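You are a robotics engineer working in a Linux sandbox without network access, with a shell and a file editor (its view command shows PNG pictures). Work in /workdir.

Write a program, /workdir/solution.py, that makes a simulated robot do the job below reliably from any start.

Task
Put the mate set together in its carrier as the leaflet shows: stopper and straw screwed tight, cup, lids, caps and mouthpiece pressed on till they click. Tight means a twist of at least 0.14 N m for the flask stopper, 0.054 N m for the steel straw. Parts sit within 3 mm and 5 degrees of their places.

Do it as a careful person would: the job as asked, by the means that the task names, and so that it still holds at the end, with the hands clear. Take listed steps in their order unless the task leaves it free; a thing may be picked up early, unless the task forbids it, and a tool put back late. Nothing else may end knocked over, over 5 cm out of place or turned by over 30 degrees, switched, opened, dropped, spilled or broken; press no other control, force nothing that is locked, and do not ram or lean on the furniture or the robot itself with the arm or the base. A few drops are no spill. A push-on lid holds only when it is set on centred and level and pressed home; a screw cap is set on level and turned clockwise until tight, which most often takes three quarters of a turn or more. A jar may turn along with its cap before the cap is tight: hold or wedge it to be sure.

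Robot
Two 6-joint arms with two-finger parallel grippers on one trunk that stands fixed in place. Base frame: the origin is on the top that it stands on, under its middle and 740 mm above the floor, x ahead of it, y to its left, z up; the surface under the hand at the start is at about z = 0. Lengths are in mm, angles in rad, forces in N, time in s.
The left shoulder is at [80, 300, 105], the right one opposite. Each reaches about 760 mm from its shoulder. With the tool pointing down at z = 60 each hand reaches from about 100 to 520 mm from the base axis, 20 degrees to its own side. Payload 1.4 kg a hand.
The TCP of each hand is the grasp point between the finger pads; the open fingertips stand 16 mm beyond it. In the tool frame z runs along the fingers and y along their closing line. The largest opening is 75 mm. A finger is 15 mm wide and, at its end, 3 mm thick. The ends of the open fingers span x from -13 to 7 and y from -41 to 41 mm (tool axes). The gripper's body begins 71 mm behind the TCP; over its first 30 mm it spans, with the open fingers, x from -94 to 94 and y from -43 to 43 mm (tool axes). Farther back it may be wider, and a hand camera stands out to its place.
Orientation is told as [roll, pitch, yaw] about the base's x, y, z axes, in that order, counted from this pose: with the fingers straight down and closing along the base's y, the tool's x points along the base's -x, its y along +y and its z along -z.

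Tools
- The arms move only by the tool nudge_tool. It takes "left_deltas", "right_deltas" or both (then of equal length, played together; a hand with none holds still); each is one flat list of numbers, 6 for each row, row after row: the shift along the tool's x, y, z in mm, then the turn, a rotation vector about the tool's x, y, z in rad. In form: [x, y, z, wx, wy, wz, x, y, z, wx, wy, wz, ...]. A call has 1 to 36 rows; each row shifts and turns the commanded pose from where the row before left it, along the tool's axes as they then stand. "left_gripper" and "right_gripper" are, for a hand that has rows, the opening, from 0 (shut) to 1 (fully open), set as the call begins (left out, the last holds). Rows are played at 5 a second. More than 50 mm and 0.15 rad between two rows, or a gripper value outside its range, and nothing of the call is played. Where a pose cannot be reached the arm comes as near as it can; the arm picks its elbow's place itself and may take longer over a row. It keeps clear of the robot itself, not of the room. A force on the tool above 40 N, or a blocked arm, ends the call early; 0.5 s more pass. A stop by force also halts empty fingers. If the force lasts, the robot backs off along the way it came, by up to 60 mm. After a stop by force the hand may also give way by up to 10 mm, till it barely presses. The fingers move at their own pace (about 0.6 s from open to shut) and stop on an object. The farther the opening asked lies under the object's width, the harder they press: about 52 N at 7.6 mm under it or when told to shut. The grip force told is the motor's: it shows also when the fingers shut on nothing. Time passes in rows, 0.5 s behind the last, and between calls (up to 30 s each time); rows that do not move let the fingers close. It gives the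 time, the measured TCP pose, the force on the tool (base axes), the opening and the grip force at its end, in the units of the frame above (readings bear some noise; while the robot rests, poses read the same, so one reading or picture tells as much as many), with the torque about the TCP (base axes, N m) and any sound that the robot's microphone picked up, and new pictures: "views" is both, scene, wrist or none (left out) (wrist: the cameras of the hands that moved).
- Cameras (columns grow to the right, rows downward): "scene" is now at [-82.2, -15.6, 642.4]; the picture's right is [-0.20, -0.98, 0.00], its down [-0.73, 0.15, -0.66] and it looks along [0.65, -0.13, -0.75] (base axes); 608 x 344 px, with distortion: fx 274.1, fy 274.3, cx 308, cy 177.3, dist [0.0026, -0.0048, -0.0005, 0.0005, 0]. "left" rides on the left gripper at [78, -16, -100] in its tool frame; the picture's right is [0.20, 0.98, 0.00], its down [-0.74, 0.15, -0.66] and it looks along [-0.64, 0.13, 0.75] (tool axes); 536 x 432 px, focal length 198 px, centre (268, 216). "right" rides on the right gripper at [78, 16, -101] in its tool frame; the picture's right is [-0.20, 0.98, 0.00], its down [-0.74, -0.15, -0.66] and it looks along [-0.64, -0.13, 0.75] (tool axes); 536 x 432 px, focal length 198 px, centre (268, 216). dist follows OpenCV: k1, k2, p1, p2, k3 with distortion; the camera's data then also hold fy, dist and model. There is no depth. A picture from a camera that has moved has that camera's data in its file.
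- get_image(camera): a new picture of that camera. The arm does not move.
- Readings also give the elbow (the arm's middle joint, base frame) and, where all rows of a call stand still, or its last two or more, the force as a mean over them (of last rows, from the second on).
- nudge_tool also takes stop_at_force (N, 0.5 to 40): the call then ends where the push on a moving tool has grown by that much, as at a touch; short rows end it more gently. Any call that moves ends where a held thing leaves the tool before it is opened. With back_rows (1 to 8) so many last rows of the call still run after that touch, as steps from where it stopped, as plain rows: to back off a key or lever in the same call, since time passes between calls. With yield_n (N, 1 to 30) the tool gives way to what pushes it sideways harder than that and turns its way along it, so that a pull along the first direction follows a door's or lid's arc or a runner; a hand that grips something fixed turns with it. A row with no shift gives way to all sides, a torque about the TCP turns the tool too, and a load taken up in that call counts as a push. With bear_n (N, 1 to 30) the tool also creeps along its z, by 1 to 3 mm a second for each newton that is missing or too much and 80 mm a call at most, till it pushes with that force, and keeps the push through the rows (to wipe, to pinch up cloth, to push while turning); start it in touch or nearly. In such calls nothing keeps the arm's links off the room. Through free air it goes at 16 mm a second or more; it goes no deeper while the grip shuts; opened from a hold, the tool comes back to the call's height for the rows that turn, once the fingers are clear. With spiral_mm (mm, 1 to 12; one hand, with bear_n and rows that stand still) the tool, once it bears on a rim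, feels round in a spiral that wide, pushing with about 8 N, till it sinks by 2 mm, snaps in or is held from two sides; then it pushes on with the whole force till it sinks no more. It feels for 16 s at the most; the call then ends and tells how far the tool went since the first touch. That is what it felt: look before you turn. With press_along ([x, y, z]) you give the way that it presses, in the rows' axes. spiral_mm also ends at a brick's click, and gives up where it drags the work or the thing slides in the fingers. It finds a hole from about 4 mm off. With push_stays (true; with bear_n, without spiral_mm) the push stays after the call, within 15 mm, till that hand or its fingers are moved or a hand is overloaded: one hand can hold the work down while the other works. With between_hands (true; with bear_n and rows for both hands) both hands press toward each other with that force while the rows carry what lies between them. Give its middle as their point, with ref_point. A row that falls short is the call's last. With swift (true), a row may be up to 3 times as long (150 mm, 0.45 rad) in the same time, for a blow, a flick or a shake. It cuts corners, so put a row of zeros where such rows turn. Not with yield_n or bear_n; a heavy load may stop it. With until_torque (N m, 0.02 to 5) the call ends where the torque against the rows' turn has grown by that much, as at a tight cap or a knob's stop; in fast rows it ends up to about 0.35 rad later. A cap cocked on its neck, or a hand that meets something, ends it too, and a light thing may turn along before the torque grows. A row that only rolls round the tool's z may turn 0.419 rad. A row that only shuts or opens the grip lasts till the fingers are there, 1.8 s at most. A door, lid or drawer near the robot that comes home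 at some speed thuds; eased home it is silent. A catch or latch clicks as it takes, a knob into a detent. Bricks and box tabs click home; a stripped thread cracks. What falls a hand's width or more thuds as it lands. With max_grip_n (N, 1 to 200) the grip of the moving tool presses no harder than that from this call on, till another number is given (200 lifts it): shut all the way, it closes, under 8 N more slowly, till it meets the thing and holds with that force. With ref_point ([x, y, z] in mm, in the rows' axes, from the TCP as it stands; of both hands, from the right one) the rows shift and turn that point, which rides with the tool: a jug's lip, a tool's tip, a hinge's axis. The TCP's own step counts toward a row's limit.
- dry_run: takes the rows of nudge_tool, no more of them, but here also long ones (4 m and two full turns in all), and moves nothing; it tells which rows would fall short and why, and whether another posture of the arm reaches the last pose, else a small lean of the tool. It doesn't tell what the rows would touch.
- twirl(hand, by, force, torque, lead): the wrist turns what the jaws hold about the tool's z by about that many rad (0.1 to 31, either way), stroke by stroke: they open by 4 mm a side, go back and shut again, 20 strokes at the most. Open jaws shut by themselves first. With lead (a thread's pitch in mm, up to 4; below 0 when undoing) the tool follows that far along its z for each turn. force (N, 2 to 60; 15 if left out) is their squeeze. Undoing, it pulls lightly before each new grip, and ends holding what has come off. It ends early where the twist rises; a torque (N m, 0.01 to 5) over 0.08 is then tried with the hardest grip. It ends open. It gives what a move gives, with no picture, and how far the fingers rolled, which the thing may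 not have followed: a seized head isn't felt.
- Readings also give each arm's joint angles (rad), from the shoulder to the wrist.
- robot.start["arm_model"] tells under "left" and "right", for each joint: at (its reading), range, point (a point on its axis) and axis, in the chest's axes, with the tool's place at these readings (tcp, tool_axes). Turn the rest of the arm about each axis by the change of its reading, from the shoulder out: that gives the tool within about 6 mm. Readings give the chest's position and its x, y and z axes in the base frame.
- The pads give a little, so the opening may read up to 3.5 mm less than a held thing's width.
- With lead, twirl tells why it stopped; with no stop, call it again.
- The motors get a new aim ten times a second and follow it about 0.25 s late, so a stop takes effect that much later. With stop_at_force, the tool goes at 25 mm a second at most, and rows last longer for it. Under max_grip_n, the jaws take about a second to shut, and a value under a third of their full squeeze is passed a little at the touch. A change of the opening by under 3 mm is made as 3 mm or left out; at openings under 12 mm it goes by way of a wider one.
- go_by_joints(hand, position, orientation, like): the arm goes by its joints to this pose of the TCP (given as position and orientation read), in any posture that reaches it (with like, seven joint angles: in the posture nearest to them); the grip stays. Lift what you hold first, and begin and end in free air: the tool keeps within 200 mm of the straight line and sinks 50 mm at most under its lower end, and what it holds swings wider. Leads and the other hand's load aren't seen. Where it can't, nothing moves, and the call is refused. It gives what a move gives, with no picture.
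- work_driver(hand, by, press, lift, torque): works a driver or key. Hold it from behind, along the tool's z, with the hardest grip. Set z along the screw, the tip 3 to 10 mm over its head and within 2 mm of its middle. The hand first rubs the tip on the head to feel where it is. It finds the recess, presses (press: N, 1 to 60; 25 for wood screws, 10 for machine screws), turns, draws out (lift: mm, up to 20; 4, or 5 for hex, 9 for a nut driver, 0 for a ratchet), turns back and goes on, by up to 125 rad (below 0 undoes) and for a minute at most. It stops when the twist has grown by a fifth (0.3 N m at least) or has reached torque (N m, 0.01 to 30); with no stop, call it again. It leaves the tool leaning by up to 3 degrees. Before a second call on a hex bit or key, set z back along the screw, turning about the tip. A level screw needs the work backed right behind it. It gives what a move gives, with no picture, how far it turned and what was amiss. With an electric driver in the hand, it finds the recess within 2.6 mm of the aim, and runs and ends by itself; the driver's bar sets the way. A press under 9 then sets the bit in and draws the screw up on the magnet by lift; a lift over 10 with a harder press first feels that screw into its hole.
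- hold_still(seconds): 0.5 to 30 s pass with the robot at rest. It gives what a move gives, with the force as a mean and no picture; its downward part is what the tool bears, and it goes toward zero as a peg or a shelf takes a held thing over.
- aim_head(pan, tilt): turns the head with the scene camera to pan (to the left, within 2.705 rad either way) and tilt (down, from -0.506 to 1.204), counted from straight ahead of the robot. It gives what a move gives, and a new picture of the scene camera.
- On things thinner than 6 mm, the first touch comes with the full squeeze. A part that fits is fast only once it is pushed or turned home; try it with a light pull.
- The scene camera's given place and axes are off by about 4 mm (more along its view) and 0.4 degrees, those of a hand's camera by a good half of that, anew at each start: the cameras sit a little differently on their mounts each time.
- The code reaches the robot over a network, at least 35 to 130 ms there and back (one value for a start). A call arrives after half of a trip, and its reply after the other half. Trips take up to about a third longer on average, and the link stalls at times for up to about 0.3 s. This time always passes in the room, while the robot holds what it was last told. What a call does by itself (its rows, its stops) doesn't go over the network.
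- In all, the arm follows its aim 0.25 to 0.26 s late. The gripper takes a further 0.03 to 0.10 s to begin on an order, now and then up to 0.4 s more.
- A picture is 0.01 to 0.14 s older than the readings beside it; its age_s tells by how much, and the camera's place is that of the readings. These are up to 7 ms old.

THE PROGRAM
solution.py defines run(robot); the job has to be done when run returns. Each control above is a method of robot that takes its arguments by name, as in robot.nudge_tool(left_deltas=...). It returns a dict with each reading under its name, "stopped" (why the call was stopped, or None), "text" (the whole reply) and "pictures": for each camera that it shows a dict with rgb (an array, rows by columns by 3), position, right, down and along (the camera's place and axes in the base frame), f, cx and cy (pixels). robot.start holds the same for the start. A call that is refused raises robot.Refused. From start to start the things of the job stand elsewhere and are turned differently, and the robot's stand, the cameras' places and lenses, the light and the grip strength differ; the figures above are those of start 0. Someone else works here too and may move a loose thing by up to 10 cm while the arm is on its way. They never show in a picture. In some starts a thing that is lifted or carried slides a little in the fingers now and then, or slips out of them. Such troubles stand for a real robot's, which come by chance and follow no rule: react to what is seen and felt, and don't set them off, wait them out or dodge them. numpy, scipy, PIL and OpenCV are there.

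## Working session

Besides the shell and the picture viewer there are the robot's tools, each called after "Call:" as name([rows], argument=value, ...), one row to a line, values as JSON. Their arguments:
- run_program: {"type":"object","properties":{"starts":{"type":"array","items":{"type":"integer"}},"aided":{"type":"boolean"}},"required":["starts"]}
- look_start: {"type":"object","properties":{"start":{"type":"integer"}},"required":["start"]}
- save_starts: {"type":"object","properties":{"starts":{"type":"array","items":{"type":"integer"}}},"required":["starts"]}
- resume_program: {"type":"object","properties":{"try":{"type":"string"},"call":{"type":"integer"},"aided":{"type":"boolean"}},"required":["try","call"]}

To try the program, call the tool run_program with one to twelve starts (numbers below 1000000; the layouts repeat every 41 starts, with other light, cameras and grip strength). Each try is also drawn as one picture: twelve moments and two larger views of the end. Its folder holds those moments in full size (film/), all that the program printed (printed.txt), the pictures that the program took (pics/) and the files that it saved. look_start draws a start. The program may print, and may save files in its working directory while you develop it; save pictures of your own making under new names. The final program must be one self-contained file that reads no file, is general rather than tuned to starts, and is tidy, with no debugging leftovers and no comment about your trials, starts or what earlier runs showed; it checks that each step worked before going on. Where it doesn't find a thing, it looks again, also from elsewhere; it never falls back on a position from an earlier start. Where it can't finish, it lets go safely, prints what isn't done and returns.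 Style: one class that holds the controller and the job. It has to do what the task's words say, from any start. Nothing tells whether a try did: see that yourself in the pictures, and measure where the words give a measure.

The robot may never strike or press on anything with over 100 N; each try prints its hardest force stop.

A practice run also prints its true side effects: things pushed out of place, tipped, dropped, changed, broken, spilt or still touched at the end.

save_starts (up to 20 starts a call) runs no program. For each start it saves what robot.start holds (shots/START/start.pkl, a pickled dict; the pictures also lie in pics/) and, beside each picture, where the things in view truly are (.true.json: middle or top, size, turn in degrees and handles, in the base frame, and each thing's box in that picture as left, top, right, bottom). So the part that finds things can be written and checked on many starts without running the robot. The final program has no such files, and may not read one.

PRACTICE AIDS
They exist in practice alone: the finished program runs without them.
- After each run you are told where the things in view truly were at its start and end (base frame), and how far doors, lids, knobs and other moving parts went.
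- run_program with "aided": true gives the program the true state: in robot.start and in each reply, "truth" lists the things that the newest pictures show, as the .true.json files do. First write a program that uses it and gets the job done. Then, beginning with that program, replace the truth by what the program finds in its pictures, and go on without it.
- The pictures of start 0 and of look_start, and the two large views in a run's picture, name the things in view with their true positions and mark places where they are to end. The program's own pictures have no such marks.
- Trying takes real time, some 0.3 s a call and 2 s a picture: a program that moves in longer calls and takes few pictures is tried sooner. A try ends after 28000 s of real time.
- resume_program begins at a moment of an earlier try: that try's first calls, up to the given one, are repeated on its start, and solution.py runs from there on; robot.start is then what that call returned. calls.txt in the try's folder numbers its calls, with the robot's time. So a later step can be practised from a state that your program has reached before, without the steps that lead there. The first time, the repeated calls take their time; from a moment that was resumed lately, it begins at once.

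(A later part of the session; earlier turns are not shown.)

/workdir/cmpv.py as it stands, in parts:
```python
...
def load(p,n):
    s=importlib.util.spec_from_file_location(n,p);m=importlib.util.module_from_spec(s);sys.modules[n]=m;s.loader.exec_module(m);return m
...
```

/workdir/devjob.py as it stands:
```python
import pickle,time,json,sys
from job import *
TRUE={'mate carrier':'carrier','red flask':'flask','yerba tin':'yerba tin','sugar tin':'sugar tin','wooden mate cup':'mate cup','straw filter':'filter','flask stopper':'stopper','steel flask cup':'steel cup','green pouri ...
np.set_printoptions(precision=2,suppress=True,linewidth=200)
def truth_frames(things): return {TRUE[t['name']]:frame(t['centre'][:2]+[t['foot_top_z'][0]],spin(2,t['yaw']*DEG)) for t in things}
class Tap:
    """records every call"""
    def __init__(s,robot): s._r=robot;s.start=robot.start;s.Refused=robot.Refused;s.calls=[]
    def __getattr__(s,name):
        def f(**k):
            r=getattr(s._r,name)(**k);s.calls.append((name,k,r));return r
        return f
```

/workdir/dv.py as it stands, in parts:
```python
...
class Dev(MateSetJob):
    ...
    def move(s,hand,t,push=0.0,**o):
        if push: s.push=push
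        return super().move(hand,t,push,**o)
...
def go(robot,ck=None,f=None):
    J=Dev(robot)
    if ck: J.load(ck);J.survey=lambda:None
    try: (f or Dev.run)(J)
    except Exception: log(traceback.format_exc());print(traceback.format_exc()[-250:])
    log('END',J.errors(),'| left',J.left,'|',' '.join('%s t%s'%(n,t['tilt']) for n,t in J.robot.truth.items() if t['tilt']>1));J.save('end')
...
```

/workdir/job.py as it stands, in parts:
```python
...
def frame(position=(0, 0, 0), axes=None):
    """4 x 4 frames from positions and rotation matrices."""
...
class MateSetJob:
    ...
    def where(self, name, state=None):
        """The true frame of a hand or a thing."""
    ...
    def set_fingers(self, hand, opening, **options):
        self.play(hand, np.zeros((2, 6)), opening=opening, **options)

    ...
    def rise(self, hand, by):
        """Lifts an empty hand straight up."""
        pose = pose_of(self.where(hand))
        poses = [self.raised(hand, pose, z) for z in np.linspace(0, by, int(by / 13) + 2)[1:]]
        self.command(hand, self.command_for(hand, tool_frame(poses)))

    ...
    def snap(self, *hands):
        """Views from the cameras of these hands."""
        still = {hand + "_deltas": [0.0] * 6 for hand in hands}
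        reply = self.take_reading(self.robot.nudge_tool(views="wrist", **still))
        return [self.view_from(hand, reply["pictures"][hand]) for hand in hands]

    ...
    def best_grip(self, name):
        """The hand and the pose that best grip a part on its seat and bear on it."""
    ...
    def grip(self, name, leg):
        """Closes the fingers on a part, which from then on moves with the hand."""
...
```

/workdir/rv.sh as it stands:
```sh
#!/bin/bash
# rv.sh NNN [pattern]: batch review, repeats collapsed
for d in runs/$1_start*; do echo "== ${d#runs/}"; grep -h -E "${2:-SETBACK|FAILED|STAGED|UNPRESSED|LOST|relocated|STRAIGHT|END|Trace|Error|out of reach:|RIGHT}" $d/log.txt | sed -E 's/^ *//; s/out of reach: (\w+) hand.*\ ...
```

Call:
run_program(starts=[289,290,291,292,293,294,295,296,297,298,299,300], aided=true)

```text
start 289: the program ran to its end; ended at 1995 s after 845 calls; force stops 0; side effects: none; picture: runs/042_start289/film.png
truly, at the start (base frame, mm): mate carrier middle [359.0, 87.0, 37.0], turned 101.0 degrees; red flask middle [374.0, 616.0, 93.0], turned -114.0 degrees; yerba tin middle [186.0, 478.0, 50.0], turned 75.0 degrees; sugar tin middle [386.0, -353.0, 39.0], turned 52.0 degrees; wooden mate cup middle [554.0, -199.0, 44.0], turned -176.0 degrees; straw filter middle [523.0, 55.0, 26.0], turned -117.0 degrees; flask stopper middle [216.0, 382.0, 16.0], turned -63.0 degrees; steel flask cup middle [519.0, 513.0, 27.0], turned 150.0 degrees; green pouring lid middle [374.0, 417.0, 21.0], turned 155.0 degrees; green spout cap middle [509.0, 163.0, 9.0], turned 48.0 degrees; yellow pouring lid middle [290.0, -212.0, 21.0], turned 120.0 degrees; yellow spout cap middle [604.0, -263.0, 9.0], turned 150.0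 degrees; steel straw middle [403.0, -193.0, 72.0], turned -83.0 degrees; blue mouthpiece middle [409.0, -243.0, 42.0], turned -83.0 degrees; straw holder middle [403.0, -193.0, 20.0], turned 7.0 degrees; leaflet middle [670.0, 147.0, 133.0], turned -91.0 degrees
truly, at the end (base frame, mm): mate carrier middle [359.0, 87.0, 37.0], turned 101.0 degrees; red flask middle [383.0, -35.0, 107.0], turned 152.0 degrees; yerba tin middle [369.0, 42.0, 64.0], turned -33.0 degrees; sugar tin middle [354.0, 111.0, 53.0], turned 115.0 degrees; wooden mate cup middle [342.0, 177.0, 58.0], turned -100.0 degrees; straw filter middle [331.0, 231.0, 40.0], turned -82.0 degrees; steel flask cup middle [383.0, -35.0, 198.0], turned 78.0 degrees; green pouring lid middle [369.0, 42.0, 128.0], turned 70.0 degrees; green spout cap middle [369.0, 42.0, 145.0], turned 24.0 degrees; yellow pouring lid middle [354.0, 111.0, 106.0], turned 143.0 degrees; yellow spout cap middle [354.0, 111.0, 123.0], turned -136.0 degrees; steel straw middle [331.0, 231.0, 122.0], turned -11.0 degrees; blue mouthpiece middle [331.0, 231.0, 185.0], turned -39.0 degrees
Setback: a thing was moved.
Setback: the steel cup is not where it was.
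The mate set is put together.

start 290: the program ran to its end; ended at 1849 s after 805 calls; force stops 0; side effects: none; picture: runs/042_start290/film.png
truly, at the start (base frame, mm): mate carrier middle [198.0, 5.0, 37.0], turned -101.0 degrees; red flask middle [377.0, 179.0, 93.0], turned -144.0 degrees; yerba tin middle [476.0, 186.0, 50.0], turned 151.0 degrees; sugar tin middle [607.0, -330.0, 39.0], turned -83.0 degrees; wooden mate cup middle [354.0, -86.0, 44.0], turned -97.0 degrees; straw filter middle [461.0, -186.0, 26.0], turned -174.0 degrees; flask stopper middle [469.0, -135.0, 16.0], turned -109.0 degrees; steel flask cup middle [373.0, 413.0, 27.0], turned 161.0 degrees; green pouring lid middle [547.0, 366.0, 21.0], turned 98.0 degrees; green spout cap middle [371.0, 97.0, 9.0], turned 152.0 degrees; yellow pouring lid middle [551.0, -508.0, 21.0], turned -58.0 degrees; yellow spout cap middle [421.0, -437.0, 9.0], turned 142.0 degrees; steel straw middle [361.0, -218.0, 72.0], turned -67.0 degrees; blue mouthpiece middle [380.0, -264.0, 42.0], turned -67.0 degrees; straw holder middle [361.0, -218.0, 20.0], turned 23.0 degrees; leaflet middle [663.0, 26.0, 133.0], turned -85.0 degrees
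truly, at the end (base frame, mm): mate carrier middle [198.0, 5.0, 37.0], turned -101.0 degrees; red flask middle [222.0, 126.0, 107.0], turned -171.0 degrees; yerba tin middle [208.0, 49.0, 64.0], turned 49.0 degrees; sugar tin middle [193.0, -20.0, 53.0], turned -16.0 degrees; wooden mate cup middle [181.0, -86.0, 58.0], turned -73.0 degrees; straw filter middle [170.0, -138.0, 40.0], turned -102.0 degrees; steel flask cup middle [222.0, 126.0, 198.0], turned 93.0 degrees; green pouring lid middle [208.0, 49.0, 128.0], turned 8.0 degrees; green spout cap middle [208.0, 49.0, 145.0], turned 166.0 degrees; yellow pouring lid middle [193.0, -20.0, 106.0], turned 29.0 degrees; yellow spout cap middle [193.0, -20.0, 123.0], turned -134.0 degrees; steel straw middle [170.0, -138.0, 122.0], turned -5.0 degrees; blue mouthpiece middle [170.0, -138.0, 185.0], turned -18.0 degrees
The mate set is put together.

start 291: the program ran to its end; ended at 2002 s after 895 calls; force stops 0; side effects: none; picture: runs/042_start291/film.png
truly, at the start (base frame, mm): mate carrier middle [261.0, 22.0, 37.0], turned 174.0 degrees; red flask middle [372.0, 352.0, 93.0], turned 157.0 degrees; yerba tin middle [201.0, 195.0, 50.0], turned -146.0 degrees; sugar tin middle [80.0, -147.0, 39.0], turned -176.0 degrees; wooden mate cup middle [508.0, -373.0, 44.0], turned -57.0 degrees; straw filter middle [192.0, -76.0, 26.0], turned -49.0 degrees; flask stopper middle [320.0, 202.0, 16.0], turned -5.0 degrees; steel flask cup middle [546.0, 302.0, 27.0], turned 19.0 degrees; green pouring lid middle [414.0, 223.0, 21.0], turned 26.0 degrees; green spout cap middle [300.0, 292.0, 9.0], turned -84.0 degrees; yellow pouring lid middle [419.0, -91.0, 21.0], turned 108.0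 degrees; yellow spout cap middle [344.0, -106.0, 9.0], turned 168.0 degrees; steel straw middle [229.0, -367.0, 72.0], turned -126.0 degrees; straw holder middle [229.0, -367.0, 20.0], turned -36.0 degrees; leaflet middle [607.0, -23.0, 133.0], turned -92.0 degrees
truly, at the end (base frame, mm): mate carrier middle [261.0, 22.0, 37.0], turned 174.0 degrees; red flask middle [385.0, 9.0, 107.0], turned 101.0 degrees; yerba tin middle [307.0, 17.0, 64.0], turned 168.0 degrees; sugar tin middle [237.0, 26.0, 53.0], turned -151.0 degrees; wooden mate cup middle [171.0, 31.0, 58.0], turned 93.0 degrees; straw filter middle [116.0, 38.0, 40.0], turned -6.0 degrees; steel flask cup middle [385.0, 9.0, 198.0], turned -23.0 degrees; green pouring lid middle [307.0, 17.0, 128.0], turned 12.0 degrees; green spout cap middle [307.0, 17.0, 145.0], turned -96.0 degrees; yellow pouring lid middle [237.0, 26.0, 106.0], turned 104.0 degrees; yellow spout cap middle [237.0, 26.0, 123.0], turned 154.0 degrees; steel straw middle [116.0, 38.0, 122.0], turned 45.0 degrees; blue mouthpiece middle [116.0, 38.0, 185.0], turned 25.0 degrees
The mate set is put together.

start 292: the program ran to its end; ended at 2038 s after 920 calls; force stops 0; side effects: none; picture: runs/042_start292/film.png
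truly, at the start (base frame, mm): mate carrier middle [242.0, -209.0, 37.0], turned 93.0 degrees; red flask middle [640.0, 147.0, 93.0], turned 130.0 degrees; yerba tin middle [460.0, 92.0, 50.0], turned -139.0 degrees; sugar tin middle [284.0, -488.0, 39.0], turned -29.0 degrees; wooden mate cup middle [463.0, -334.0, 44.0], turned -43.0 degrees; straw filter middle [411.0, -241.0, 26.0], turned 104.0 degrees; flask stopper middle [408.0, -90.0, 16.0], turned 76.0 degrees; steel flask cup middle [377.0, -175.0, 27.0], turned -53.0 degrees; green pouring lid middle [306.0, 169.0, 21.0], turned -157.0 degrees; green spout cap middle [472.0, -16.0, 9.0], turned 91.0 degrees; yellow pouring lid middle [348.0, -318.0, 21.0], turned -169.0 degrees; yellow spout cap middle [589.0, -457.0, 9.0], turned 87.0 degrees; steel straw middle [412.0, -519.0, 72.0], turned -80.0 degrees; blue mouthpiece middle [421.0, -568.0, 42.0], turned -80.0 degrees; straw holder middle [412.0, -519.0, 20.0], turned 10.0 degrees
truly, at the end (base frame, mm): mate carrier middle [241.0, -209.0, 37.0], turned 93.0 degrees; red flask middle [249.0, -332.0, 107.0], turned 78.0 degrees; yerba tin middle [245.0, -254.0, 64.0], turned 177.0 degrees; sugar tin middle [239.0, -184.0, 53.0], turned 21.0 degrees; wooden mate cup middle [236.0, -117.0, 58.0], turned 20.0 degrees; straw filter middle [234.0, -63.0, 40.0], turned 92.0 degrees; steel flask cup middle [249.0, -332.0, 198.0], turned -131.0 degrees; green pouring lid middle [245.0, -254.0, 128.0], turned 96.0 degrees; green spout cap middle [245.0, -254.0, 145.0], turned 35.0 degrees; yellow pouring lid middle [239.0, -184.0, 106.0], turned -52.0 degrees; yellow spout cap middle [239.0, -184.0, 123.0], turned 78.0 degrees; steel straw middle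 [234.0, -63.0, 122.0], turned 27.0 degrees; blue mouthpiece middle [234.0, -63.0, 185.0], turned 10.0 degrees
The mate set is put together.

start 293: the program ran to its end; ended at 1819 s after 791 calls; force stops 0; side effects: none; picture: runs/042_start293/film.png
truly, at the start (base frame, mm): mate carrier middle [249.0, -21.0, 37.0], turned 1.0 degrees; red flask middle [574.0, 253.0, 93.0], turned -29.0 degrees; yerba tin middle [466.0, 183.0, 50.0], turned -151.0 degrees; wooden mate cup middle [510.0, -98.0, 44.0], turned 90.0 degrees; straw filter middle [274.0, -235.0, 26.0], turned -99.0 degrees; flask stopper middle [447.0, 371.0, 16.0], turned -42.0 degrees; steel flask cup middle [363.0, 405.0, 27.0], turned 157.0 degrees; green pouring lid middle [197.0, 217.0, 21.0], turned -122.0 degrees; green spout cap middle [291.0, 161.0, 9.0], turned -15.0 degrees; yellow pouring lid middle [391.0, -145.0, 21.0], turned -130.0 degrees; yellow spout cap middle [305.0, -187.0, 9.0], turned 37.0 degrees; steel straw middle [470.0, -366.0, 72.0], turned -76.0 degrees; blue mouthpiece middle [482.0, -414.0, 42.0], turned -76.0 degrees; straw holder middle [470.0, -366.0, 20.0], turned 14.0 degrees; leaflet middle [668.0, -121.0, 133.0], turned -87.0 degrees
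truly, at the end (base frame, mm): mate carrier middle [249.0, -22.0, 37.0], turned 1.0 degrees; red flask middle [125.0, -25.0, 107.0], turned -129.0 degrees; yerba tin middle [204.0, -24.0, 64.0], turned 169.0 degrees; sugar tin middle [274.0, -22.0, 53.0], turned -54.0 degrees; wooden mate cup middle [341.0, -20.0, 58.0], turned 42.0 degrees; steel flask cup middle [125.0, -25.0, 198.0], turned 60.0 degrees; green pouring lid middle [204.0, -24.0, 128.0], turned 64.0 degrees; green spout cap middle [204.0, -24.0, 145.0], turned -119.0 degrees; yellow pouring lid middle [274.0, -22.0, 106.0], turned -114.0 degrees; yellow spout cap middle [274.0, -22.0, 123.0], turned 65.0 degrees; steel straw middle [395.0, -18.0, 122.0], turned -7.0 degrees; blue mouthpiece middle [395.0, -18.0, 185.0], turned -22.0 degrees
The mate set is put together.

start 294: the program ran to its end; ended at 1800 s after 792 calls; force stops 0; side effects: none; picture: runs/042_start294/film.png
truly, at the start (base frame, mm): mate carrier middle [166.0, 44.0, 37.0], turned -102.0 degrees; red flask middle [639.0, 426.0, 93.0], turned -100.0 degrees; yerba tin middle [409.0, 235.0, 50.0], turned -158.0 degrees; sugar tin middle [506.0, -93.0, 39.0], turned 22.0 degrees; wooden mate cup middle [373.0, -105.0, 44.0], turned 116.0 degrees; straw filter middle [280.0, -209.0, 26.0], turned 140.0 degrees; flask stopper middle [414.0, 600.0, 16.0], turned -56.0 degrees; steel flask cup middle [469.0, 453.0, 27.0], turned 149.0 degrees; green pouring lid middle [379.0, 368.0, 21.0], turned -10.0 degrees; green spout cap middle [394.0, -4.0, 9.0], turned -180.0 degrees; yellow pouring lid middle [442.0, 132.0, 21.0], turned -173.0 degrees; yellow spout cap middle [528.0, -263.0, 9.0],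 turned -108.0 degrees; steel straw middle [383.0, -252.0, 72.0], turned -90.0 degrees; blue mouthpiece middle [383.0, -302.0, 42.0], turned -90.0 degrees; straw holder middle [383.0, -252.0, 20.0], turned 0.0 degrees; leaflet middle [672.0, 74.0, 133.0], turned -92.0 degrees
truly, at the end (base frame, mm): mate carrier middle [166.0, 44.0, 37.0], turned -102.0 degrees; red flask middle [192.0, 166.0, 107.0], turned -126.0 degrees; yerba tin middle [176.0, 88.0, 64.0], turned 151.0 degrees; sugar tin middle [160.0, 20.0, 53.0], turned 69.0 degrees; wooden mate cup middle [146.0, -47.0, 58.0], turned 151.0 degrees; straw filter middle [135.0, -99.0, 40.0], turned -104.0 degrees; steel flask cup middle [192.0, 166.0, 198.0], turned 84.0 degrees; green pouring lid middle [176.0, 88.0, 128.0], turned -96.0 degrees; green spout cap middle [176.0, 88.0, 145.0], turned -149.0 degrees; yellow pouring lid middle [160.0, 20.0, 106.0], turned 142.0 degrees; yellow spout cap middle [160.0, 20.0, 123.0], turned -48.0 degrees; steel straw middle [135.0, -99.0, 122.0], turned -8.0 degrees; blue mouthpiece middle [135.0, -99.0, 185.0], turned -21.0 degrees
The mate set is put together.

start 295: the program ran to its end; ended at 1796 s after 802 calls; force stops 0; side effects: none; picture: runs/042_start295/film.png
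truly, at the start (base frame, mm): mate carrier middle [203.0, 35.0, 37.0], turned 123.0 degrees; red flask middle [422.0, 260.0, 93.0], turned -59.0 degrees; yerba tin middle [304.0, 301.0, 50.0], turned -163.0 degrees; sugar tin middle [504.0, -372.0, 39.0], turned -63.0 degrees; wooden mate cup middle [445.0, -45.0, 44.0], turned 116.0 degrees; straw filter middle [264.0, -374.0, 26.0], turned 167.0 degrees; flask stopper middle [418.0, 380.0, 16.0], turned -129.0 degrees; steel flask cup middle [395.0, 154.0, 27.0], turned 24.0 degrees; green pouring lid middle [529.0, 511.0, 21.0], turned 30.0 degrees; green spout cap middle [428.0, 476.0, 9.0], turned 105.0 degrees; yellow pouring lid middle [401.0, -368.0, 21.0], turned 66.0 degrees; yellow spout cap middle [323.0, -323.0, 9.0], turned 88.0 degrees; steel straw middle [437.0, -205.0, 72.0], turned -77.0 degrees; blue mouthpiece middle [448.0, -253.0, 42.0], turned -77.0 degrees; straw holder middle [437.0, -205.0, 20.0], turned 13.0 degrees
truly, at the end (base frame, mm): mate carrier middle [203.0, 35.0, 37.0], turned 123.0 degrees; red flask middle [269.0, -68.0, 107.0], turned -137.0 degrees; yerba tin middle [228.0, -3.0, 64.0], turned 135.0 degrees; sugar tin middle [190.0, 56.0, 53.0], turned 15.0 degrees; wooden mate cup middle [154.0, 112.0, 58.0], turned 117.0 degrees; straw filter middle [124.0, 158.0, 40.0], turned -58.0 degrees; steel flask cup middle [269.0, -68.0, 198.0], turned -14.0 degrees; green pouring lid middle [228.0, -3.0, 128.0], turned -55.0 degrees; green spout cap middle [228.0, -3.0, 145.0], turned 17.0 degrees; yellow pouring lid middle [190.0, 56.0, 106.0], turned 158.0 degrees; yellow spout cap middle [190.0, 56.0, 123.0], turned 174.0 degrees; steel straw middle [124.0, 158.0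, 122.0], turned 0.0 degrees; blue mouthpiece middle [124.0, 158.0, 185.0], turned -2.0 degrees
The mate set is put together.

start 296: the program ran to its end; ended at 2005 s after 886 calls; force stops 0; side effects: none; picture: runs/042_start296/film.png
truly, at the start (base frame, mm): mate carrier middle [279.0, -69.0, 37.0], turned 4.0 degrees; red flask middle [533.0, 65.0, 93.0], turned -115.0 degrees; yerba tin middle [408.0, 236.0, 50.0], turned -62.0 degrees; sugar tin middle [252.0, -428.0, 39.0], turned 34.0 degrees; wooden mate cup middle [636.0, -511.0, 44.0], turned 38.0 degrees; straw filter middle [263.0, -274.0, 26.0], turned -156.0 degrees; flask stopper middle [371.0, -259.0, 16.0], turned -10.0 degrees; steel flask cup middle [311.0, 64.0, 27.0], turned -27.0 degrees; green pouring lid middle [196.0, 320.0, 21.0], turned 100.0 degrees; green spout cap middle [593.0, 181.0, 9.0], turned 29.0 degrees; yellow pouring lid middle [160.0, -226.0, 21.0], turned -145.0 degrees; yellow spout cap middle [393.0, -321.0, 9.0], turned -71.0 degrees; steel straw middle [365.0, -495.0, 72.0], turned -91.0 degrees; blue mouthpiece middle [364.0, -545.0, 42.0], turned -91.0 degrees; leaflet middle [615.0, -228.0, 133.0], turned -90.0 degrees; straw holder middle [365.0, -495.0, 20.0], turned -1.0 degrees
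truly, at the end (base frame, mm): mate carrier middle [279.0, -69.0, 37.0], turned 4.0 degrees; red flask middle [155.0, -79.0, 107.0], turned -171.0 degrees; yerba tin middle [233.0, -74.0, 64.0], turned -106.0 degrees; sugar tin middle [302.0, -68.0, 53.0], turned 111.0 degrees; wooden mate cup middle [371.0, -62.0, 58.0], turned 38.0 degrees; steel flask cup middle [155.0, -79.0, 198.0], turned -61.0 degrees; green pouring lid middle [233.0, -74.0, 128.0], turned -78.0 degrees; green spout cap middle [233.0, -74.0, 145.0], turned -81.0 degrees; yellow pouring lid middle [302.0, -68.0, 106.0], turned -91.0 degrees; yellow spout cap middle [302.0, -68.0, 123.0], turned -24.0 degrees; steel straw middle [424.0, -58.0, 122.0], turned -17.0 degrees; blue mouthpiece middle [424.0, -58.0, 186.0], turned -23.0 degrees
The mate set is put together.

start 297: the program ran to its end; ended at 1870 s after 820 calls; force stops 0; side effects: none; picture: runs/042_start297/film.png
truly, at the start (base frame, mm): mate carrier middle [271.0, 17.0, 37.0], turned -20.0 degrees; red flask middle [546.0, 304.0, 93.0], turned 93.0 degrees; yerba tin middle [180.0, 316.0, 50.0], turned -66.0 degrees; sugar tin middle [606.0, -416.0, 39.0], turned -177.0 degrees; wooden mate cup middle [181.0, -149.0, 44.0], turned -83.0 degrees; flask stopper middle [402.0, -187.0, 16.0], turned -20.0 degrees; steel flask cup middle [394.0, 181.0, 27.0], turned 63.0 degrees; green pouring lid middle [468.0, 491.0, 21.0], turned -60.0 degrees; green spout cap middle [464.0, 242.0, 9.0], turned 174.0 degrees; yellow pouring lid middle [245.0, -370.0, 21.0], turned 138.0 degrees; yellow spout cap middle [336.0, -167.0, 9.0], turned -3.0 degrees; steel straw middle [356.0, -307.0, 72.0],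 turned -81.0 degrees; blue mouthpiece middle [364.0, -356.0, 42.0], turned -81.0 degrees; straw holder middle [356.0, -307.0, 20.0], turned 9.0 degrees; leaflet middle [594.0, -39.0, 133.0], turned -89.0 degrees
truly, at the end (base frame, mm): mate carrier middle [271.0, 17.0, 37.0], turned -20.0 degrees; red flask middle [155.0, 61.0, 107.0], turned 6.0 degrees; yerba tin middle [228.0, 34.0, 64.0], turned -97.0 degrees; sugar tin middle [295.0, 9.0, 53.0], turned -114.0 degrees; wooden mate cup middle [358.0, -15.0, 58.0], turned -56.0 degrees; steel flask cup middle [155.0, 61.0, 198.0], turned 11.0 degrees; green pouring lid middle [228.0, 34.0, 128.0], turned -84.0 degrees; green spout cap middle [228.0, 34.0, 145.0], turned 54.0 degrees; yellow pouring lid middle [295.0, 9.0, 106.0], turned -161.0 degrees; yellow spout cap middle [295.0, 9.0, 123.0], turned 23.0 degrees; steel straw middle [408.0, -34.0, 122.0], turned -9.0 degrees; blue mouthpiece middle [408.0, -34.0, 185.0], turned -34.0 degrees
The mate set is put together.

start 298: the program ran to its end; ended at 1757 s after 790 calls; force stops 0; side effects: none; picture: runs/042_start298/film.png
truly, at the start (base frame, mm): mate carrier middle [314.0, -202.0, 37.0], turned -90.0 degrees; red flask middle [155.0, 1.0, 93.0], turned 39.0 degrees; yerba tin middle [463.0, 44.0, 50.0], turned 167.0 degrees; sugar tin middle [309.0, -669.0, 39.0], turned -19.0 degrees; wooden mate cup middle [502.0, -494.0, 44.0], turned -152.0 degrees; straw filter middle [217.0, -229.0, 26.0], turned 100.0 degrees; flask stopper middle [477.0, -185.0, 16.0], turned 29.0 degrees; steel flask cup middle [237.0, 137.0, 27.0], turned 89.0 degrees; green pouring lid middle [408.0, 303.0, 21.0], turned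 -127.0 degrees; green spout cap middle [381.0, 93.0, 9.0], turned 160.0 degrees; yellow spout cap middle [308.0, -436.0, 9.0], turned -81.0 degrees; steel straw middle [382.0, -523.0, 72.0], turned -77.0 degrees; blue mouthpiece middle [394.0, -572.0, 42.0], turned -77.0 degrees; straw holder middle [382.0, -523.0, 20.0], turned 13.0 degrees
truly, at the end (base frame, mm): mate carrier middle [314.0, -202.0, 37.0], turned -90.0 degrees; red flask middle [313.0, -78.0, 107.0], turned 39.0 degrees; yerba tin middle [314.0, -155.0, 64.0], turned 138.0 degrees; sugar tin middle [315.0, -227.0, 53.0], turned 55.0 degrees; wooden mate cup middle [314.0, -295.0, 58.0], turned -81.0 degrees; straw filter middle [314.0, -348.0, 40.0], turned 87.0 degrees; steel flask cup middle [313.0, -78.0, 198.0], turned 61.0 degrees; green pouring lid middle [314.0, -155.0, 128.0], turned 168.0 degrees; green spout cap middle [314.0, -155.0, 145.0], turned -166.0 degrees; yellow pouring lid middle [315.0, -227.0, 106.0], turned -30.0 degrees; yellow spout cap middle [315.0, -227.0, 123.0], turned -12.0 degrees; steel straw middle [314.0, -348.0, 122.0], turned -22.0 degrees; blue mouthpiece middle [314.0, -348.0, 185.0], turned -48.0 degrees
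The mate set is put together.

start 299: the program ran to its end; ended at 2371 s after 1059 calls; force stops 0; side effects: none; picture: runs/042_start299/film.png
truly, at the start (base frame, mm): mate carrier middle [213.0, -226.0, 37.0], turned 75.0 degrees; red flask middle [424.0, 34.0, 93.0], turned 41.0 degrees; yerba tin middle [259.0, 23.0, 50.0], turned 109.0 degrees; sugar tin middle [370.0, -109.0, 39.0], turned 112.0 degrees; wooden mate cup middle [239.0, -468.0, 44.0], turned 70.0 degrees; straw filter middle [398.0, -171.0, 26.0], turned 120.0 degrees; flask stopper middle [447.0, 265.0, 16.0], turned 23.0 degrees; steel flask cup middle [531.0, 173.0, 27.0], turned 179.0 degrees; green pouring lid middle [415.0, 168.0, 21.0], turned 36.0 degrees; green spout cap middle [349.0, 54.0, 9.0], turned 179.0 degrees; yellow pouring lid middle [474.0, -197.0, 21.0], turned 141.0 degrees; yellow spout cap middle [499.0, -394.0, 9.0], turned -64.0 degrees; steel straw middle [388.0, -492.0, 72.0], turned -96.0 degrees; blue mouthpiece middle [383.0, -542.0, 42.0], turned -96.0 degrees; straw holder middle [388.0, -492.0, 20.0], turned -6.0 degrees
truly, at the end (base frame, mm): mate carrier middle [213.0, -226.0, 37.0], turned 75.0 degrees; red flask middle [182.0, -346.0, 107.0], turned -17.0 degrees; yerba tin middle [202.0, -271.0, 64.0], turned 90.0 degrees; sugar tin middle [220.0, -203.0, 53.0], turned 76.0 degrees; wooden mate cup middle [237.0, -137.0, 58.0], turned 132.0 degrees; straw filter middle [250.0, -85.0, 40.0], turned 74.0 degrees; steel flask cup middle [182.0, -346.0, 198.0], turned 105.0 degrees; green pouring lid middle [202.0, -271.0, 128.0], turned -20.0 degrees; green spout cap middle [202.0, -271.0, 145.0], turned 128.0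 degrees; yellow pouring lid middle [220.0, -203.0, 106.0], turned 55.0 degrees; yellow spout cap middle [220.0, -203.0, 123.0], turned -21.0 degrees; steel straw middle [250.0, -85.0, 122.0], turned 16.0 degrees; blue mouthpiece middle [250.0, -85.0, 185.0], turned -12.0 degrees
Setback: the stopper is not where it was.
The mate set is put together.

start 300: the program ran to its end; ended at 2028 s after 909 calls; force stops 0; side effects: none; picture: runs/042_start300/film.png
truly, at the start (base frame, mm): mate carrier middle [262.0, -106.0, 37.0], turned 86.0 degrees; red flask middle [218.0, 199.0, 93.0], turned -132.0 degrees; yerba tin middle [380.0, 206.0, 50.0], turned 5.0 degrees; sugar tin middle [525.0, -360.0, 39.0], turned 41.0 degrees; wooden mate cup middle [493.0, -151.0, 44.0], turned -157.0 degrees; straw filter middle [377.0, -20.0, 26.0], turned 65.0 degrees; flask stopper middle [390.0, 326.0, 16.0], turned -52.0 degrees; steel flask cup middle [507.0, 133.0, 27.0], turned -147.0 degrees; green pouring lid middle [517.0, 392.0, 21.0], turned -162.0 degrees; green spout cap middle [534.0, 225.0, 9.0], turned -25.0 degrees; yellow pouring lid middle [490.0, -6.0, 21.0], turned -110.0 degrees; yellow spout cap middle [405.0, -454.0, 9.0], turned 37.0 degrees; steel straw middle [430.0, -293.0, 72.0], turned -90.0 degrees; blue mouthpiece middle [426.0, -339.0, 42.0], turned -92.0 degrees; straw holder middle [427.0, -289.0, 20.0], turned -2.0 degrees; leaflet middle [670.0, 4.0, 133.0], turned -92.0 degrees
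truly, at the end (base frame, mm): mate carrier middle [262.0, -107.0, 37.0], turned 86.0 degrees; red flask middle [252.0, -231.0, 107.0], turned 138.0 degrees; yerba tin middle [258.0, -151.0, 64.0], turned -22.0 degrees; sugar tin middle [264.0, -84.0, 53.0], turned 84.0 degrees; wooden mate cup middle [269.0, -15.0, 58.0], turned -122.0 degrees; straw filter middle [273.0, 39.0, 40.0], turned 84.0 degrees; steel flask cup middle [252.0, -231.0, 198.0], turned -172.0 degrees; green pouring lid middle [258.0, -151.0, 128.0], turned 109.0 degrees; green spout cap middle [258.0, -151.0, 145.0], turned -82.0 degrees; yellow pouring lid middle [264.0, -84.0, 106.0], turned -137.0 degrees; yellow spout cap middle [264.0, -84.0, 123.0], turned 109.0 degrees; steel straw middle [273.0, 39.0, 122.0], turned -12.0 degrees; blue mouthpiece middle [273.0, 39.0, 185.0], turned -26.0 degrees
The mate set is put together.
```

```bash
cd /workdir; ./rv.sh 042 "SETBACK|FAILED|STAGED|UNPRESSED|LOST|relocated|Trace|Error|out of reach:|BUG" | cut -c1-150; d=runs/042_start296; awk '/ASSEMBLE straw/,/straw DONE/' $d/log.txt | grep -E "stroke|!!|DONE|delivered" | cut -c1-150; awk '/ASSEMBLE mouthpiece/,/mouthpiece DONE/' $d/log.txt | grep -v settle | cut -c1-150
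```

```text
== 042_start289
175 relocated mate cup by 73 mate cup yaw -173 z 0 tilt 0 xy [625.0, -212.0] [ 627.96 -204.47]
175 SETBACK filter : a thing was moved | carrier:6 yerba tin:6 sugar tin:6 mate cup:8 filter:7 steel cup:8 green lid:7 green cap:7
648 SETBACK steel cup : the steel cup is not where it was | carrier:6 filter:7 steel cup:8 green cap:7 yellow cap:8 leaflet:8
== 042_start290
== 042_start291
== 042_start292
62 STAGED yellow cap
== 042_start293
== 042_start294
== 042_start295
== 042_start296
== 042_start297
== 042_start298
== 042_start299
62 STAGED yellow cap
431 SETBACK stopper : the stopper is not where it was | stopper:78
444 relocated stopper by 81 stopper yaw 25 z 0 tilt 0 xy [478.0, 342.0] [477.87 346.03]
== 042_start300
    325 straw delivered off [ 0.3 -0.2  2.8] lean 0.6 true [-1.  1.] dz 2.8 tilt 0
    326 stroke 0.6 push 3 F[-2. -0.  1.] T[ 0.04 -0.06  0.07] op 14.1 g 30 z 143.8 lean 0.6/1
    351 stroke 1.8 push 3 F[0. 0. 3.] T[0.01 0.04 0.03] op 14.0 g 32 z 144.6 lean 0.8/1
    357 stroke 1.8 push 3 F[-2. -2.  1.] T[0.04 0.03 0.01] op 14.0 g 32 z 147.6 lean 0.5/1
    363 stroke 1.8 push 3 F[-2. -2.  2.] T[0.05 0.   0.06] op 14.0 g 30 z 146.1 lean 0.4/1
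    369 stroke 1.8 push 3 F[-2. -2.  2.] T[0.02 0.   0.  ] op 14.0 g 32 z 146.6 lean 0.4/1
    379 stroke 1.8 push 3 F[-2. -3.  1.] T[0.03 0.04 0.05] op 14.1 g 32 z 143.3 lean 0.4/1
    386 stroke 1.8 push 3 F[-3. -2.  0.] T[ 0.04 -0.01  0.05] op 14.1 g 31 z 143.4 lean 0.4/0
    392 stroke 1.8 push 3 F[-2. -3.  2.] T[0.03 0.   0.02] op 14.0 g 35 z 145.4 lean 0.4/1
    401 stroke 1.8 push 3 F[-2. -3. -0.] T[0.04 0.03 0.06] op 14.0 g 32 z 141.1 lean 0.4/1
    407 stroke 1.8 push 3 F[-2. -2.  2.] T[0.02 0.04 0.08] op 13.9 g 32 z 145.5 lean 0.4/1
    413 stroke 1.8 push 3 F[-2. -1.  2.] T[0.02 0.02 0.03] op 13.9 g 32 z 144.8 lean 0.5/1
    420 !! stopped in row 6 (right hand): the torque grew by the amount asked; the commanded pose is now the measured one
    421 stroke 1.8 push 3 F[ 0. -0. -1.] T[-0.02  0.01 -0.02] op 14.0 g 32 z 141.1 lean 0.5/0
    426 !! stopped in row 3 (right hand): the torque grew by the amount asked; the commanded pose is now the measured one
    427 stroke 1.8 push 3 F[-3. -0.  0.] T[ 0.02 -0.01  0.  ] op 13.8 g 31 z 143.0 lean 0.5/1
    432 !! stopped in row 3 (right hand): the torque grew by the amount asked; the commanded pose is now the measured one
    433 stroke 1.8 push 3 F[1. 0. 0.] T[0.03 0.03 0.01] op 14.0 g 32 z 142.9 lean 0.5/0
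    437 straw DONE off [ 0.2 -0.2 -0.5] lean 0.5 true [0. 0.] dz -0.2 tilt 0
746 ASSEMBLE mouthpiece
    747 plan right merit 11.1 [ 364.06 -538.21   50.23   -0.66    0.5 ] [421.74 -56.67 193.46   0.59   0.5 ] straw 0.1s
    762 picked F[ 0.  1. -1.] T[-0.03 -0.02 -0.04] op 12.5 g 31 mouthpiece yaw -95 z 65 tilt 1 xy [362.0, -545.0] pinch [-0.5  0.4  8.8]
    778 mouthpiece lined up 2 cams off [ 0.4  0.1 15.3] lean 0.1 true [1. 0.] dz 15.2 tilt 1
    781 mouthpiece lowered F[-0.  0.  3.] T[-0.02 -0.01 -0.02] op 12.5 g 31 off [-0.5 -0.3  8.8] lean 0.2 true [ 0. -1.] dz 9.2 tilt 1
    782 mouthpiece delivered off [0.1 0.2 8.8] lean 0.1 true [ 0. -1.] dz 9.2 tilt 1
    784 !! {'heard': 'snap'}
    789 PRESSED mouthpiece push 9
    789 mouthpiece DONE off [-0.1  0.2  0.6] lean 0.5 true [0. 0.] dz 1.2 tilt 1
```

```bash
cd /workdir; for n in mouthpiece straw "yellow cap" "steel cup" stopper; do echo -n "$n: "; grep -h "$n DONE" runs/0{36,38,39,42}*/log.txt | sed -E 's/.*dz ([-0-9.]+).*/\1/' | cut -c1-6 | sort | uniq -c | tr '\n' ';' | tr -s ' '; echo; done; grep -h "PRESSED mouthpiece" runs/0{36,38,39,42}*/log.txt | awk '{print $NF}' | sort -n | uniq -c | tr '\n' ';' | tr -s ' '; echo; sed -n '782,789p' runs/042_start296/replies.txt | sed -E 's/left_[a-z_ ]+ [^;]*;//g; s/right_(joint angles|elbow|orientation) [^;]*;//g' | cut -c1-260
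```

```text
mouthpiece:  26 0.2; 1 1.2;
straw:  28 -0.2;
yellow cap:  27 0.0;
steel cup:  27 0.0;
stopper:  28 -0.2;
 11 9; 7 11; 9 14; 1 17;
782 nudge_tool {'views': 'wrist', 'right_deltas': 1, 'left_deltas': 1} | stopped None ; t 1781.1 ;          right_position [426.7, -73.7, 192.1] ;  right_ft_force [0.9, 0.7, 2.3] ; right_mean force [0.04, -0.05, 1.71] ; right_wrist_torque [0.0, -0.04, 0.0] ; r
783 nudge_tool {'right_deltas': 4} | stopped None ; t 1783.0 ;         right_position [425.7, -74.8, 188.1] ;  right_ft_force [1.5, 2.1, 6.2] ; right_wrist_torque [0.05, -0.02, -0.01] ; right_opening 12.5 ; right_gripper_force 31.3 ;  right_elbow [176.0, -229.
784 nudge_tool {'right_deltas': 4} | stopped None ; t 1784.4 ;         right_position [427.1, -74.6, 183.2] ;  right_ft_force [-0.5, 1.0, 7.2] ; right_wrist_torque [0.06, -0.09, 0.0] ; right_opening 12.5 ; right_gripper_force 30.9 ;   heard snap
785 nudge_tool {'right_deltas': 5} | stopped None ; t 1785.9 ;         right_position [427.4, -73.8, 183.7] ;  right_ft_force [1.8, 1.6, 0.8] ; right_wrist_torque [0.01, -0.01, 0.0] ; right_opening 12.5 ; right_gripper_force 31.1 ;  right_elbow [171.8, -232.0,
786 nudge_tool {'right_deltas': 2} | stopped None ; t 1786.9 ;         right_position [427.0, -74.4, 185.2] ;  right_ft_force [-2.5, -1.3, -1.2] ; right_wrist_torque [0.01, 0.0, 0.0] ; right_opening 12.5 ; right_gripper_force 31.2 ;  right_elbow [173.1, -231.2
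787 nudge_tool {'right_gripper': 0.3933333333333333, 'right_deltas': 2} | stopped None ; t 1788.1 ;          right_position [427.4, -74.2, 185.3] ;  right_ft_force [0.5, 0.8, 0.2] ; right_mean force [0.22, 0.7, 0.05] ; right_wrist_torque [-0.02, 0.02, 0.02] ; 
788 nudge_tool {'right_deltas': 4} | stopped None ; t 1789.5 ;         right_position [428.2, -74.4, 224.8] ;  right_ft_force [-5.5, -4.4, -5.7] ; right_wrist_torque [0.09, -0.06, 0.04] ; right_opening 29.5 ; right_gripper_force 0.0 ;  right_elbow [190.9, -218
789 nudge_tool {'views': 'wrist', 'right_deltas': 1, 'left_deltas': 1} | stopped None ; t 1790.3 ;          right_position [428.4, -74.6, 225.0] ;  right_ft_force [-1.7, -0.2, -1.4] ; right_mean force [-1.99, -1.61, -1.73] ; right_wrist_torque [0.01, -0.02, 0.grep: runs/039*/log.txt: No such file or directory
grep: runs/039*/log.txt: No such file or directory
grep: runs/039*/log.txt: No such file or directory
grep: runs/039*/log.txt: No such file or directory
grep: runs/039*/log.txt: No such file or directory
grep: runs/039*/log.txt: No such file or directory
```

```bash
cd /workdir; awk '/ASSEMBLE steel cup/,/steel cup DONE/' runs/042_start289/log.txt | grep -v settle | cut -c1-170 | head -20; grep -E "^6(4[0-9]|5[0-9]) " runs/042_start289/fits.txt | cut -c1-230 | head
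```

```text
643 ASSEMBLE steel cup
    644 plan left merit 7.9 [508.12 516.79  42.41   0.45   0.7 ] [378.87 -24.71 213.47  -0.79   0.7 ] flask 0.1s
648 SETBACK steel cup : the steel cup is not where it was | carrier:6 filter:7 steel cup:8 green cap:7 yellow cap:8 leaflet:8 | missed {'steel cup'}
CK recover call 650 1808s wait 1606 cpu 109 t 1574 rss 334
650 ASSEMBLE steel cup
    651 plan left merit 7.9 [508.12 516.8   42.41   0.45   0.7 ] [378.89 -24.7  213.47  -0.79   0.7 ] flask 0.1s
    666 picked F[-0. -0. -1.] T[ 0.05 -0.03 -0.03] op 56.8 g 36 steel cup yaw 151 z 28 tilt 1 xy [516.0, 513.0] pinch [ 0.4  0.2 33.3]
    679 steel cup lined up 2 cams off [ 0.   0.3 31. ] lean 0.2 true [1. 0.] dz 31.0 tilt 0
    682 steel cup lowered F[-2.  1. -1.] T[-0.01 -0.02  0.03] op 56.8 g 36 off [-0.9 -0.4 27.7] lean 0.2 true [1. 0.] dz 28.0 tilt 0
    696 steel cup lined up 2 cams off [-0.2  0.1 30.6] lean 0.2 true [0. 0.] dz 30.0 tilt 0
    703 steel cup lowered F[-1.  1.  1.] T[-0.01 -0.03  0.02] op 56.8 g 36 off [-1.4  0.1  0.8] lean 0.1 true [0. 1.] dz 1.0 tilt 0
    704 steel cup delivered off [-0.7 -0.   1.3] lean 0.2 true [0. 1.] dz 1.0 tilt 0
    709 !! {'heard': 'snap'}
    714 PRESSED steel cup push 17
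    714 steel cup DONE off [-0.2  0.   0.1] lean 0.2 true [0. 0.] dz 0.0 tilt 0
643 left leaflet:66/0.86/1.0 carrier:45/0.79/1.6 flask:72/0.75/0.4 yerba tin:82/0.65/1.2 green lid:89/0.84/0.8 yellow lid:66/0.88/1.1 stopper:56/0.58/0.8 holder:27/0.78/0.2 green cap:39/0.98/1.1 yellow cap:38/1.00/0.4
643 right leaflet:55/0.83/1.0 carrier:196/0.82/0.9 flask:118/0.83/0.8 yerba tin:87/0.68/0.7 holder:14/0.68/1.3 mate cup:84/0.85/0.5 green lid:90/0.70/0.8 sugar tin:74/0.66/0.5 stopper:10/0.97/0.7 yellow lid:84/0.73/0.4 straw:57/0.
644 scene leaflet:41/0.74/0.6 carrier:179/0.67/0.6 flask:58/0.59/0.5 yerba tin:88/0.73/0.3 mate cup:110/0.72/0.6 holder:24/0.69/0.1 sugar tin:75/0.51/0.6! green lid:46/0.72/0.3 yellow lid:84/0.69/0.5 straw:111/0.61/0.4 steel cup:1
648 left leaflet:21/0.71/4.2 steel cup:106/0.19/0.9!
651 scene leaflet:93/0.87/0.8 carrier:231/0.67/0.6 flask:120/0.79/0.6 yerba tin:88/0.72/0.3 mate cup:110/0.69/0.7 holder:106/0.82/0.3 sugar tin:75/0.45/0.7! green lid:89/0.83/0.3 yellow lid:83/0.70/0.3 straw:111/0.62/0.5 steel cup
653 left leaflet:22/0.69/3.6 steel cup:105/0.31/1.1!
656 left steel cup:104/0.84/2.1
659 left steel cup:103/0.86/0.7
```

```bash
cd /workdir; python - <<'EOF'
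import pickle,glob
for run in ('042_start296','042_start297','042_start293'):
    print(run);last=None
    for f in sorted(glob.glob('runs/%s/s[0-9]*.pkl'%run))[-22:]:
        T=pickle.load(open(f,'rb'))[2]
        s=' | '.join('%s %s %s t%s y%s'%(n[:4],T[n]['centre'],T[n]['foot_top_z'],T[n]['tilt'],T[n]['yaw']) for n in ('filter','straw','mouthpiece'))
        if s!=last: print(' ',f.split('/')[-1][1:5],s)
        last=s
EOF
```

```text
042_start296
  0829 filt [424.0, -58.0, 40.0] [14.0, 66.0] t0 y-178.0 | stra [424.0, -58.0, 122.0] [58.0, 186.0] t0 y-17.0 | mout [424.0, -58.0, 186.0] [174.0, 198.0] t1 y-23.0
042_start297
  0756 filt [408.0, -34.0, 40.0] [14.0, 66.0] t0 y159.0 | stra [408.0, -34.0, 122.0] [58.0, 186.0] t0 y-9.0 | mout [408.0, -34.0, 185.0] [173.0, 197.0] t0 y-34.0
042_start293
  0728 filt [395.0, -18.0, 40.0] [14.0, 66.0] t0 y-1.0 | stra [395.0, -18.0, 122.0] [58.0, 186.0] t0 y-7.0 | mout [395.0, -18.0, 185.0] [173.0, 197.0] t0 y-22.0
```

```bash
cd /workdir; grep -n -E " 17(89|90|91)\.[0-9] s" runs/042_start296/calls.txt; ls runs/042_start296/ck_78*; cat > solution.py <<'EOF'
import sys,os
os.environ['OMP_NUM_THREADS']='1'
sys.path.insert(0,'/workdir')
from dv import *
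def show(J,tag):
    T=J.robot.truth;print(tag,' | '.join('%s %s t%s y%s'%(n[:4],T[n]['foot_top_z'],T[n]['tilt'],T[n]['yaw']) for n in ('filter','straw','mouthpiece')),J.sounds)
def f(J):
    name='mouthpiece';J.sounds.clear()
    hand,pose=J.best_grip(name);leg=SimpleNamespace(hand=hand,pick=pose,place=pose,goal=PARTS[name])
    J.grip(name,leg);J.snap(hand);show(J,'gripped')
    t=J.where(hand)
    J.move(hand,frame(8*UP)@t,stride=3);J.snap('left','right');show(J,'lifted')
    J.move(hand,t,stride=3);J.snap(hand);show(J,'down')
    for push in (6,12,18,24):
        J.move(hand,t,push=push,stride=5,rest=3);J.snap(hand);show(J,'push %d'%push)
    J.move(hand,t,stride=5);J.set_fingers(hand,30);J.rise(hand,35);J.snap(hand);show(J,'free')
def run(robot): go(robot,'/workdir/runs/042_start296/ck_789.pkl',f)
EOF
```

```text
788:788 1789.5 s nudge_tool
789:789 1790.3 s nudge_tool
790:790 1791.9 s aim_head
runs/042_start296/ck_789.pkl
```

Call:
resume_program(try="042_start296", call=789, aided=true)

```text
start 296: the program ran to its end; ended at 1844 s after 30 calls; force stops 0; side effects: none; picture: runs/043_start296/film.png
truly, at the start (base frame, mm): mate carrier middle [279.0, -69.0, 37.0], turned 4.0 degrees; red flask middle [533.0, 65.0, 93.0], turned -115.0 degrees; yerba tin middle [408.0, 236.0, 50.0], turned -62.0 degrees; sugar tin middle [252.0, -428.0, 39.0], turned 34.0 degrees; wooden mate cup middle [636.0, -511.0, 44.0], turned 38.0 degrees; straw filter middle [263.0, -274.0, 26.0], turned -156.0 degrees; flask stopper middle [371.0, -259.0, 16.0], turned -10.0 degrees; steel flask cup middle [311.0, 64.0, 27.0], turned -27.0 degrees; green pouring lid middle [196.0, 320.0, 21.0], turned 100.0 degrees; green spout cap middle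 [593.0, 181.0, 9.0], turned 29.0 degrees; yellow pouring lid middle [160.0, -226.0, 21.0], turned -145.0 degrees; yellow spout cap middle [393.0, -321.0, 9.0], turned -71.0 degrees; steel straw middle [365.0, -495.0, 72.0], turned -91.0 degrees; blue mouthpiece middle [364.0, -545.0, 42.0], turned -91.0 degrees; leaflet middle [615.0, -228.0, 133.0], turned -90.0 degrees; straw holder middle [365.0, -495.0, 20.0], turned -1.0 degrees
truly, at the end (base frame, mm): mate carrier middle [279.0, -69.0, 37.0], turned 4.0 degrees; red flask middle [155.0, -79.0, 107.0], turned -171.0 degrees; yerba tin middle [233.0, -73.0, 64.0], turned -106.0 degrees; sugar tin middle [303.0, -67.0, 53.0], turned 111.0 degrees; wooden mate cup middle [371.0, -62.0, 58.0], turned 38.0 degrees; straw filter middle [424.0, -58.0, 40.0], turned -178.0 degrees; steel flask cup middle [155.0, -79.0, 198.0], turned -61.0 degrees; green pouring lid middle [233.0, -73.0, 128.0], turned -78.0 degrees; green spout cap middle [593.0, 181.0, 9.0], turned 29.0 degrees; yellow pouring lid middle [303.0, -67.0, 106.0], turned -91.0 degrees; yellow spout cap middle [393.0, -321.0, 9.0], turned -71.0 degrees; steel straw middle [424.0, -58.0, 122.0], turned -16.0 degrees; blue mouthpiece middle [424.0, -58.0, 185.0], turned -23.0 degrees; leaflet middle [615.0, -228.0, 133.0], turned -90.0 degrees
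gripped filt [14.0, 66.0] t1 y-178.0 | stra [58.0, 186.0] t1 y-17.0 | mout [174.0, 198.0] t1 y-23.0 set()
lifted filt [23.0, 76.0] t1 y-178.0 | stra [68.0, 196.0] t1 y-17.0 | mout [183.0, 208.0] t1 y-23.0 set()
down filt [15.0, 68.0] t1 y-178.0 | stra [59.0, 188.0] t1 y-17.0 | mout [175.0, 200.0] t1 y-23.0 set()
push 6 filt [14.0, 66.0] t1 y-178.0 | stra [58.0, 186.0] t1 y-17.0 | mout [174.0, 198.0] t2 y-23.0 set()
push 12 filt [14.0, 66.0] t1 y-178.0 | stra [58.0, 186.0] t1 y-17.0 | mout [173.0, 197.0] t2 y-23.0 set()
push 18 filt [14.0, 66.0] t1 y-178.0 | stra [58.0, 186.0] t1 y-17.0 | mout [173.0, 197.0] t2 y-23.0 set()
push 24 filt [14.0, 66.0] t1 y-178.0 | stra [58.0, 186.0] t1 y-17.0 | mout [173.0, 197.0] t1 y-23.0 set()
free filt [14.0, 66.0] t0 y-178.0 | stra [58.0, 186.0] t0 y-16.0 | mout [173.0, 197.0] t1 y-23.0 set()
```

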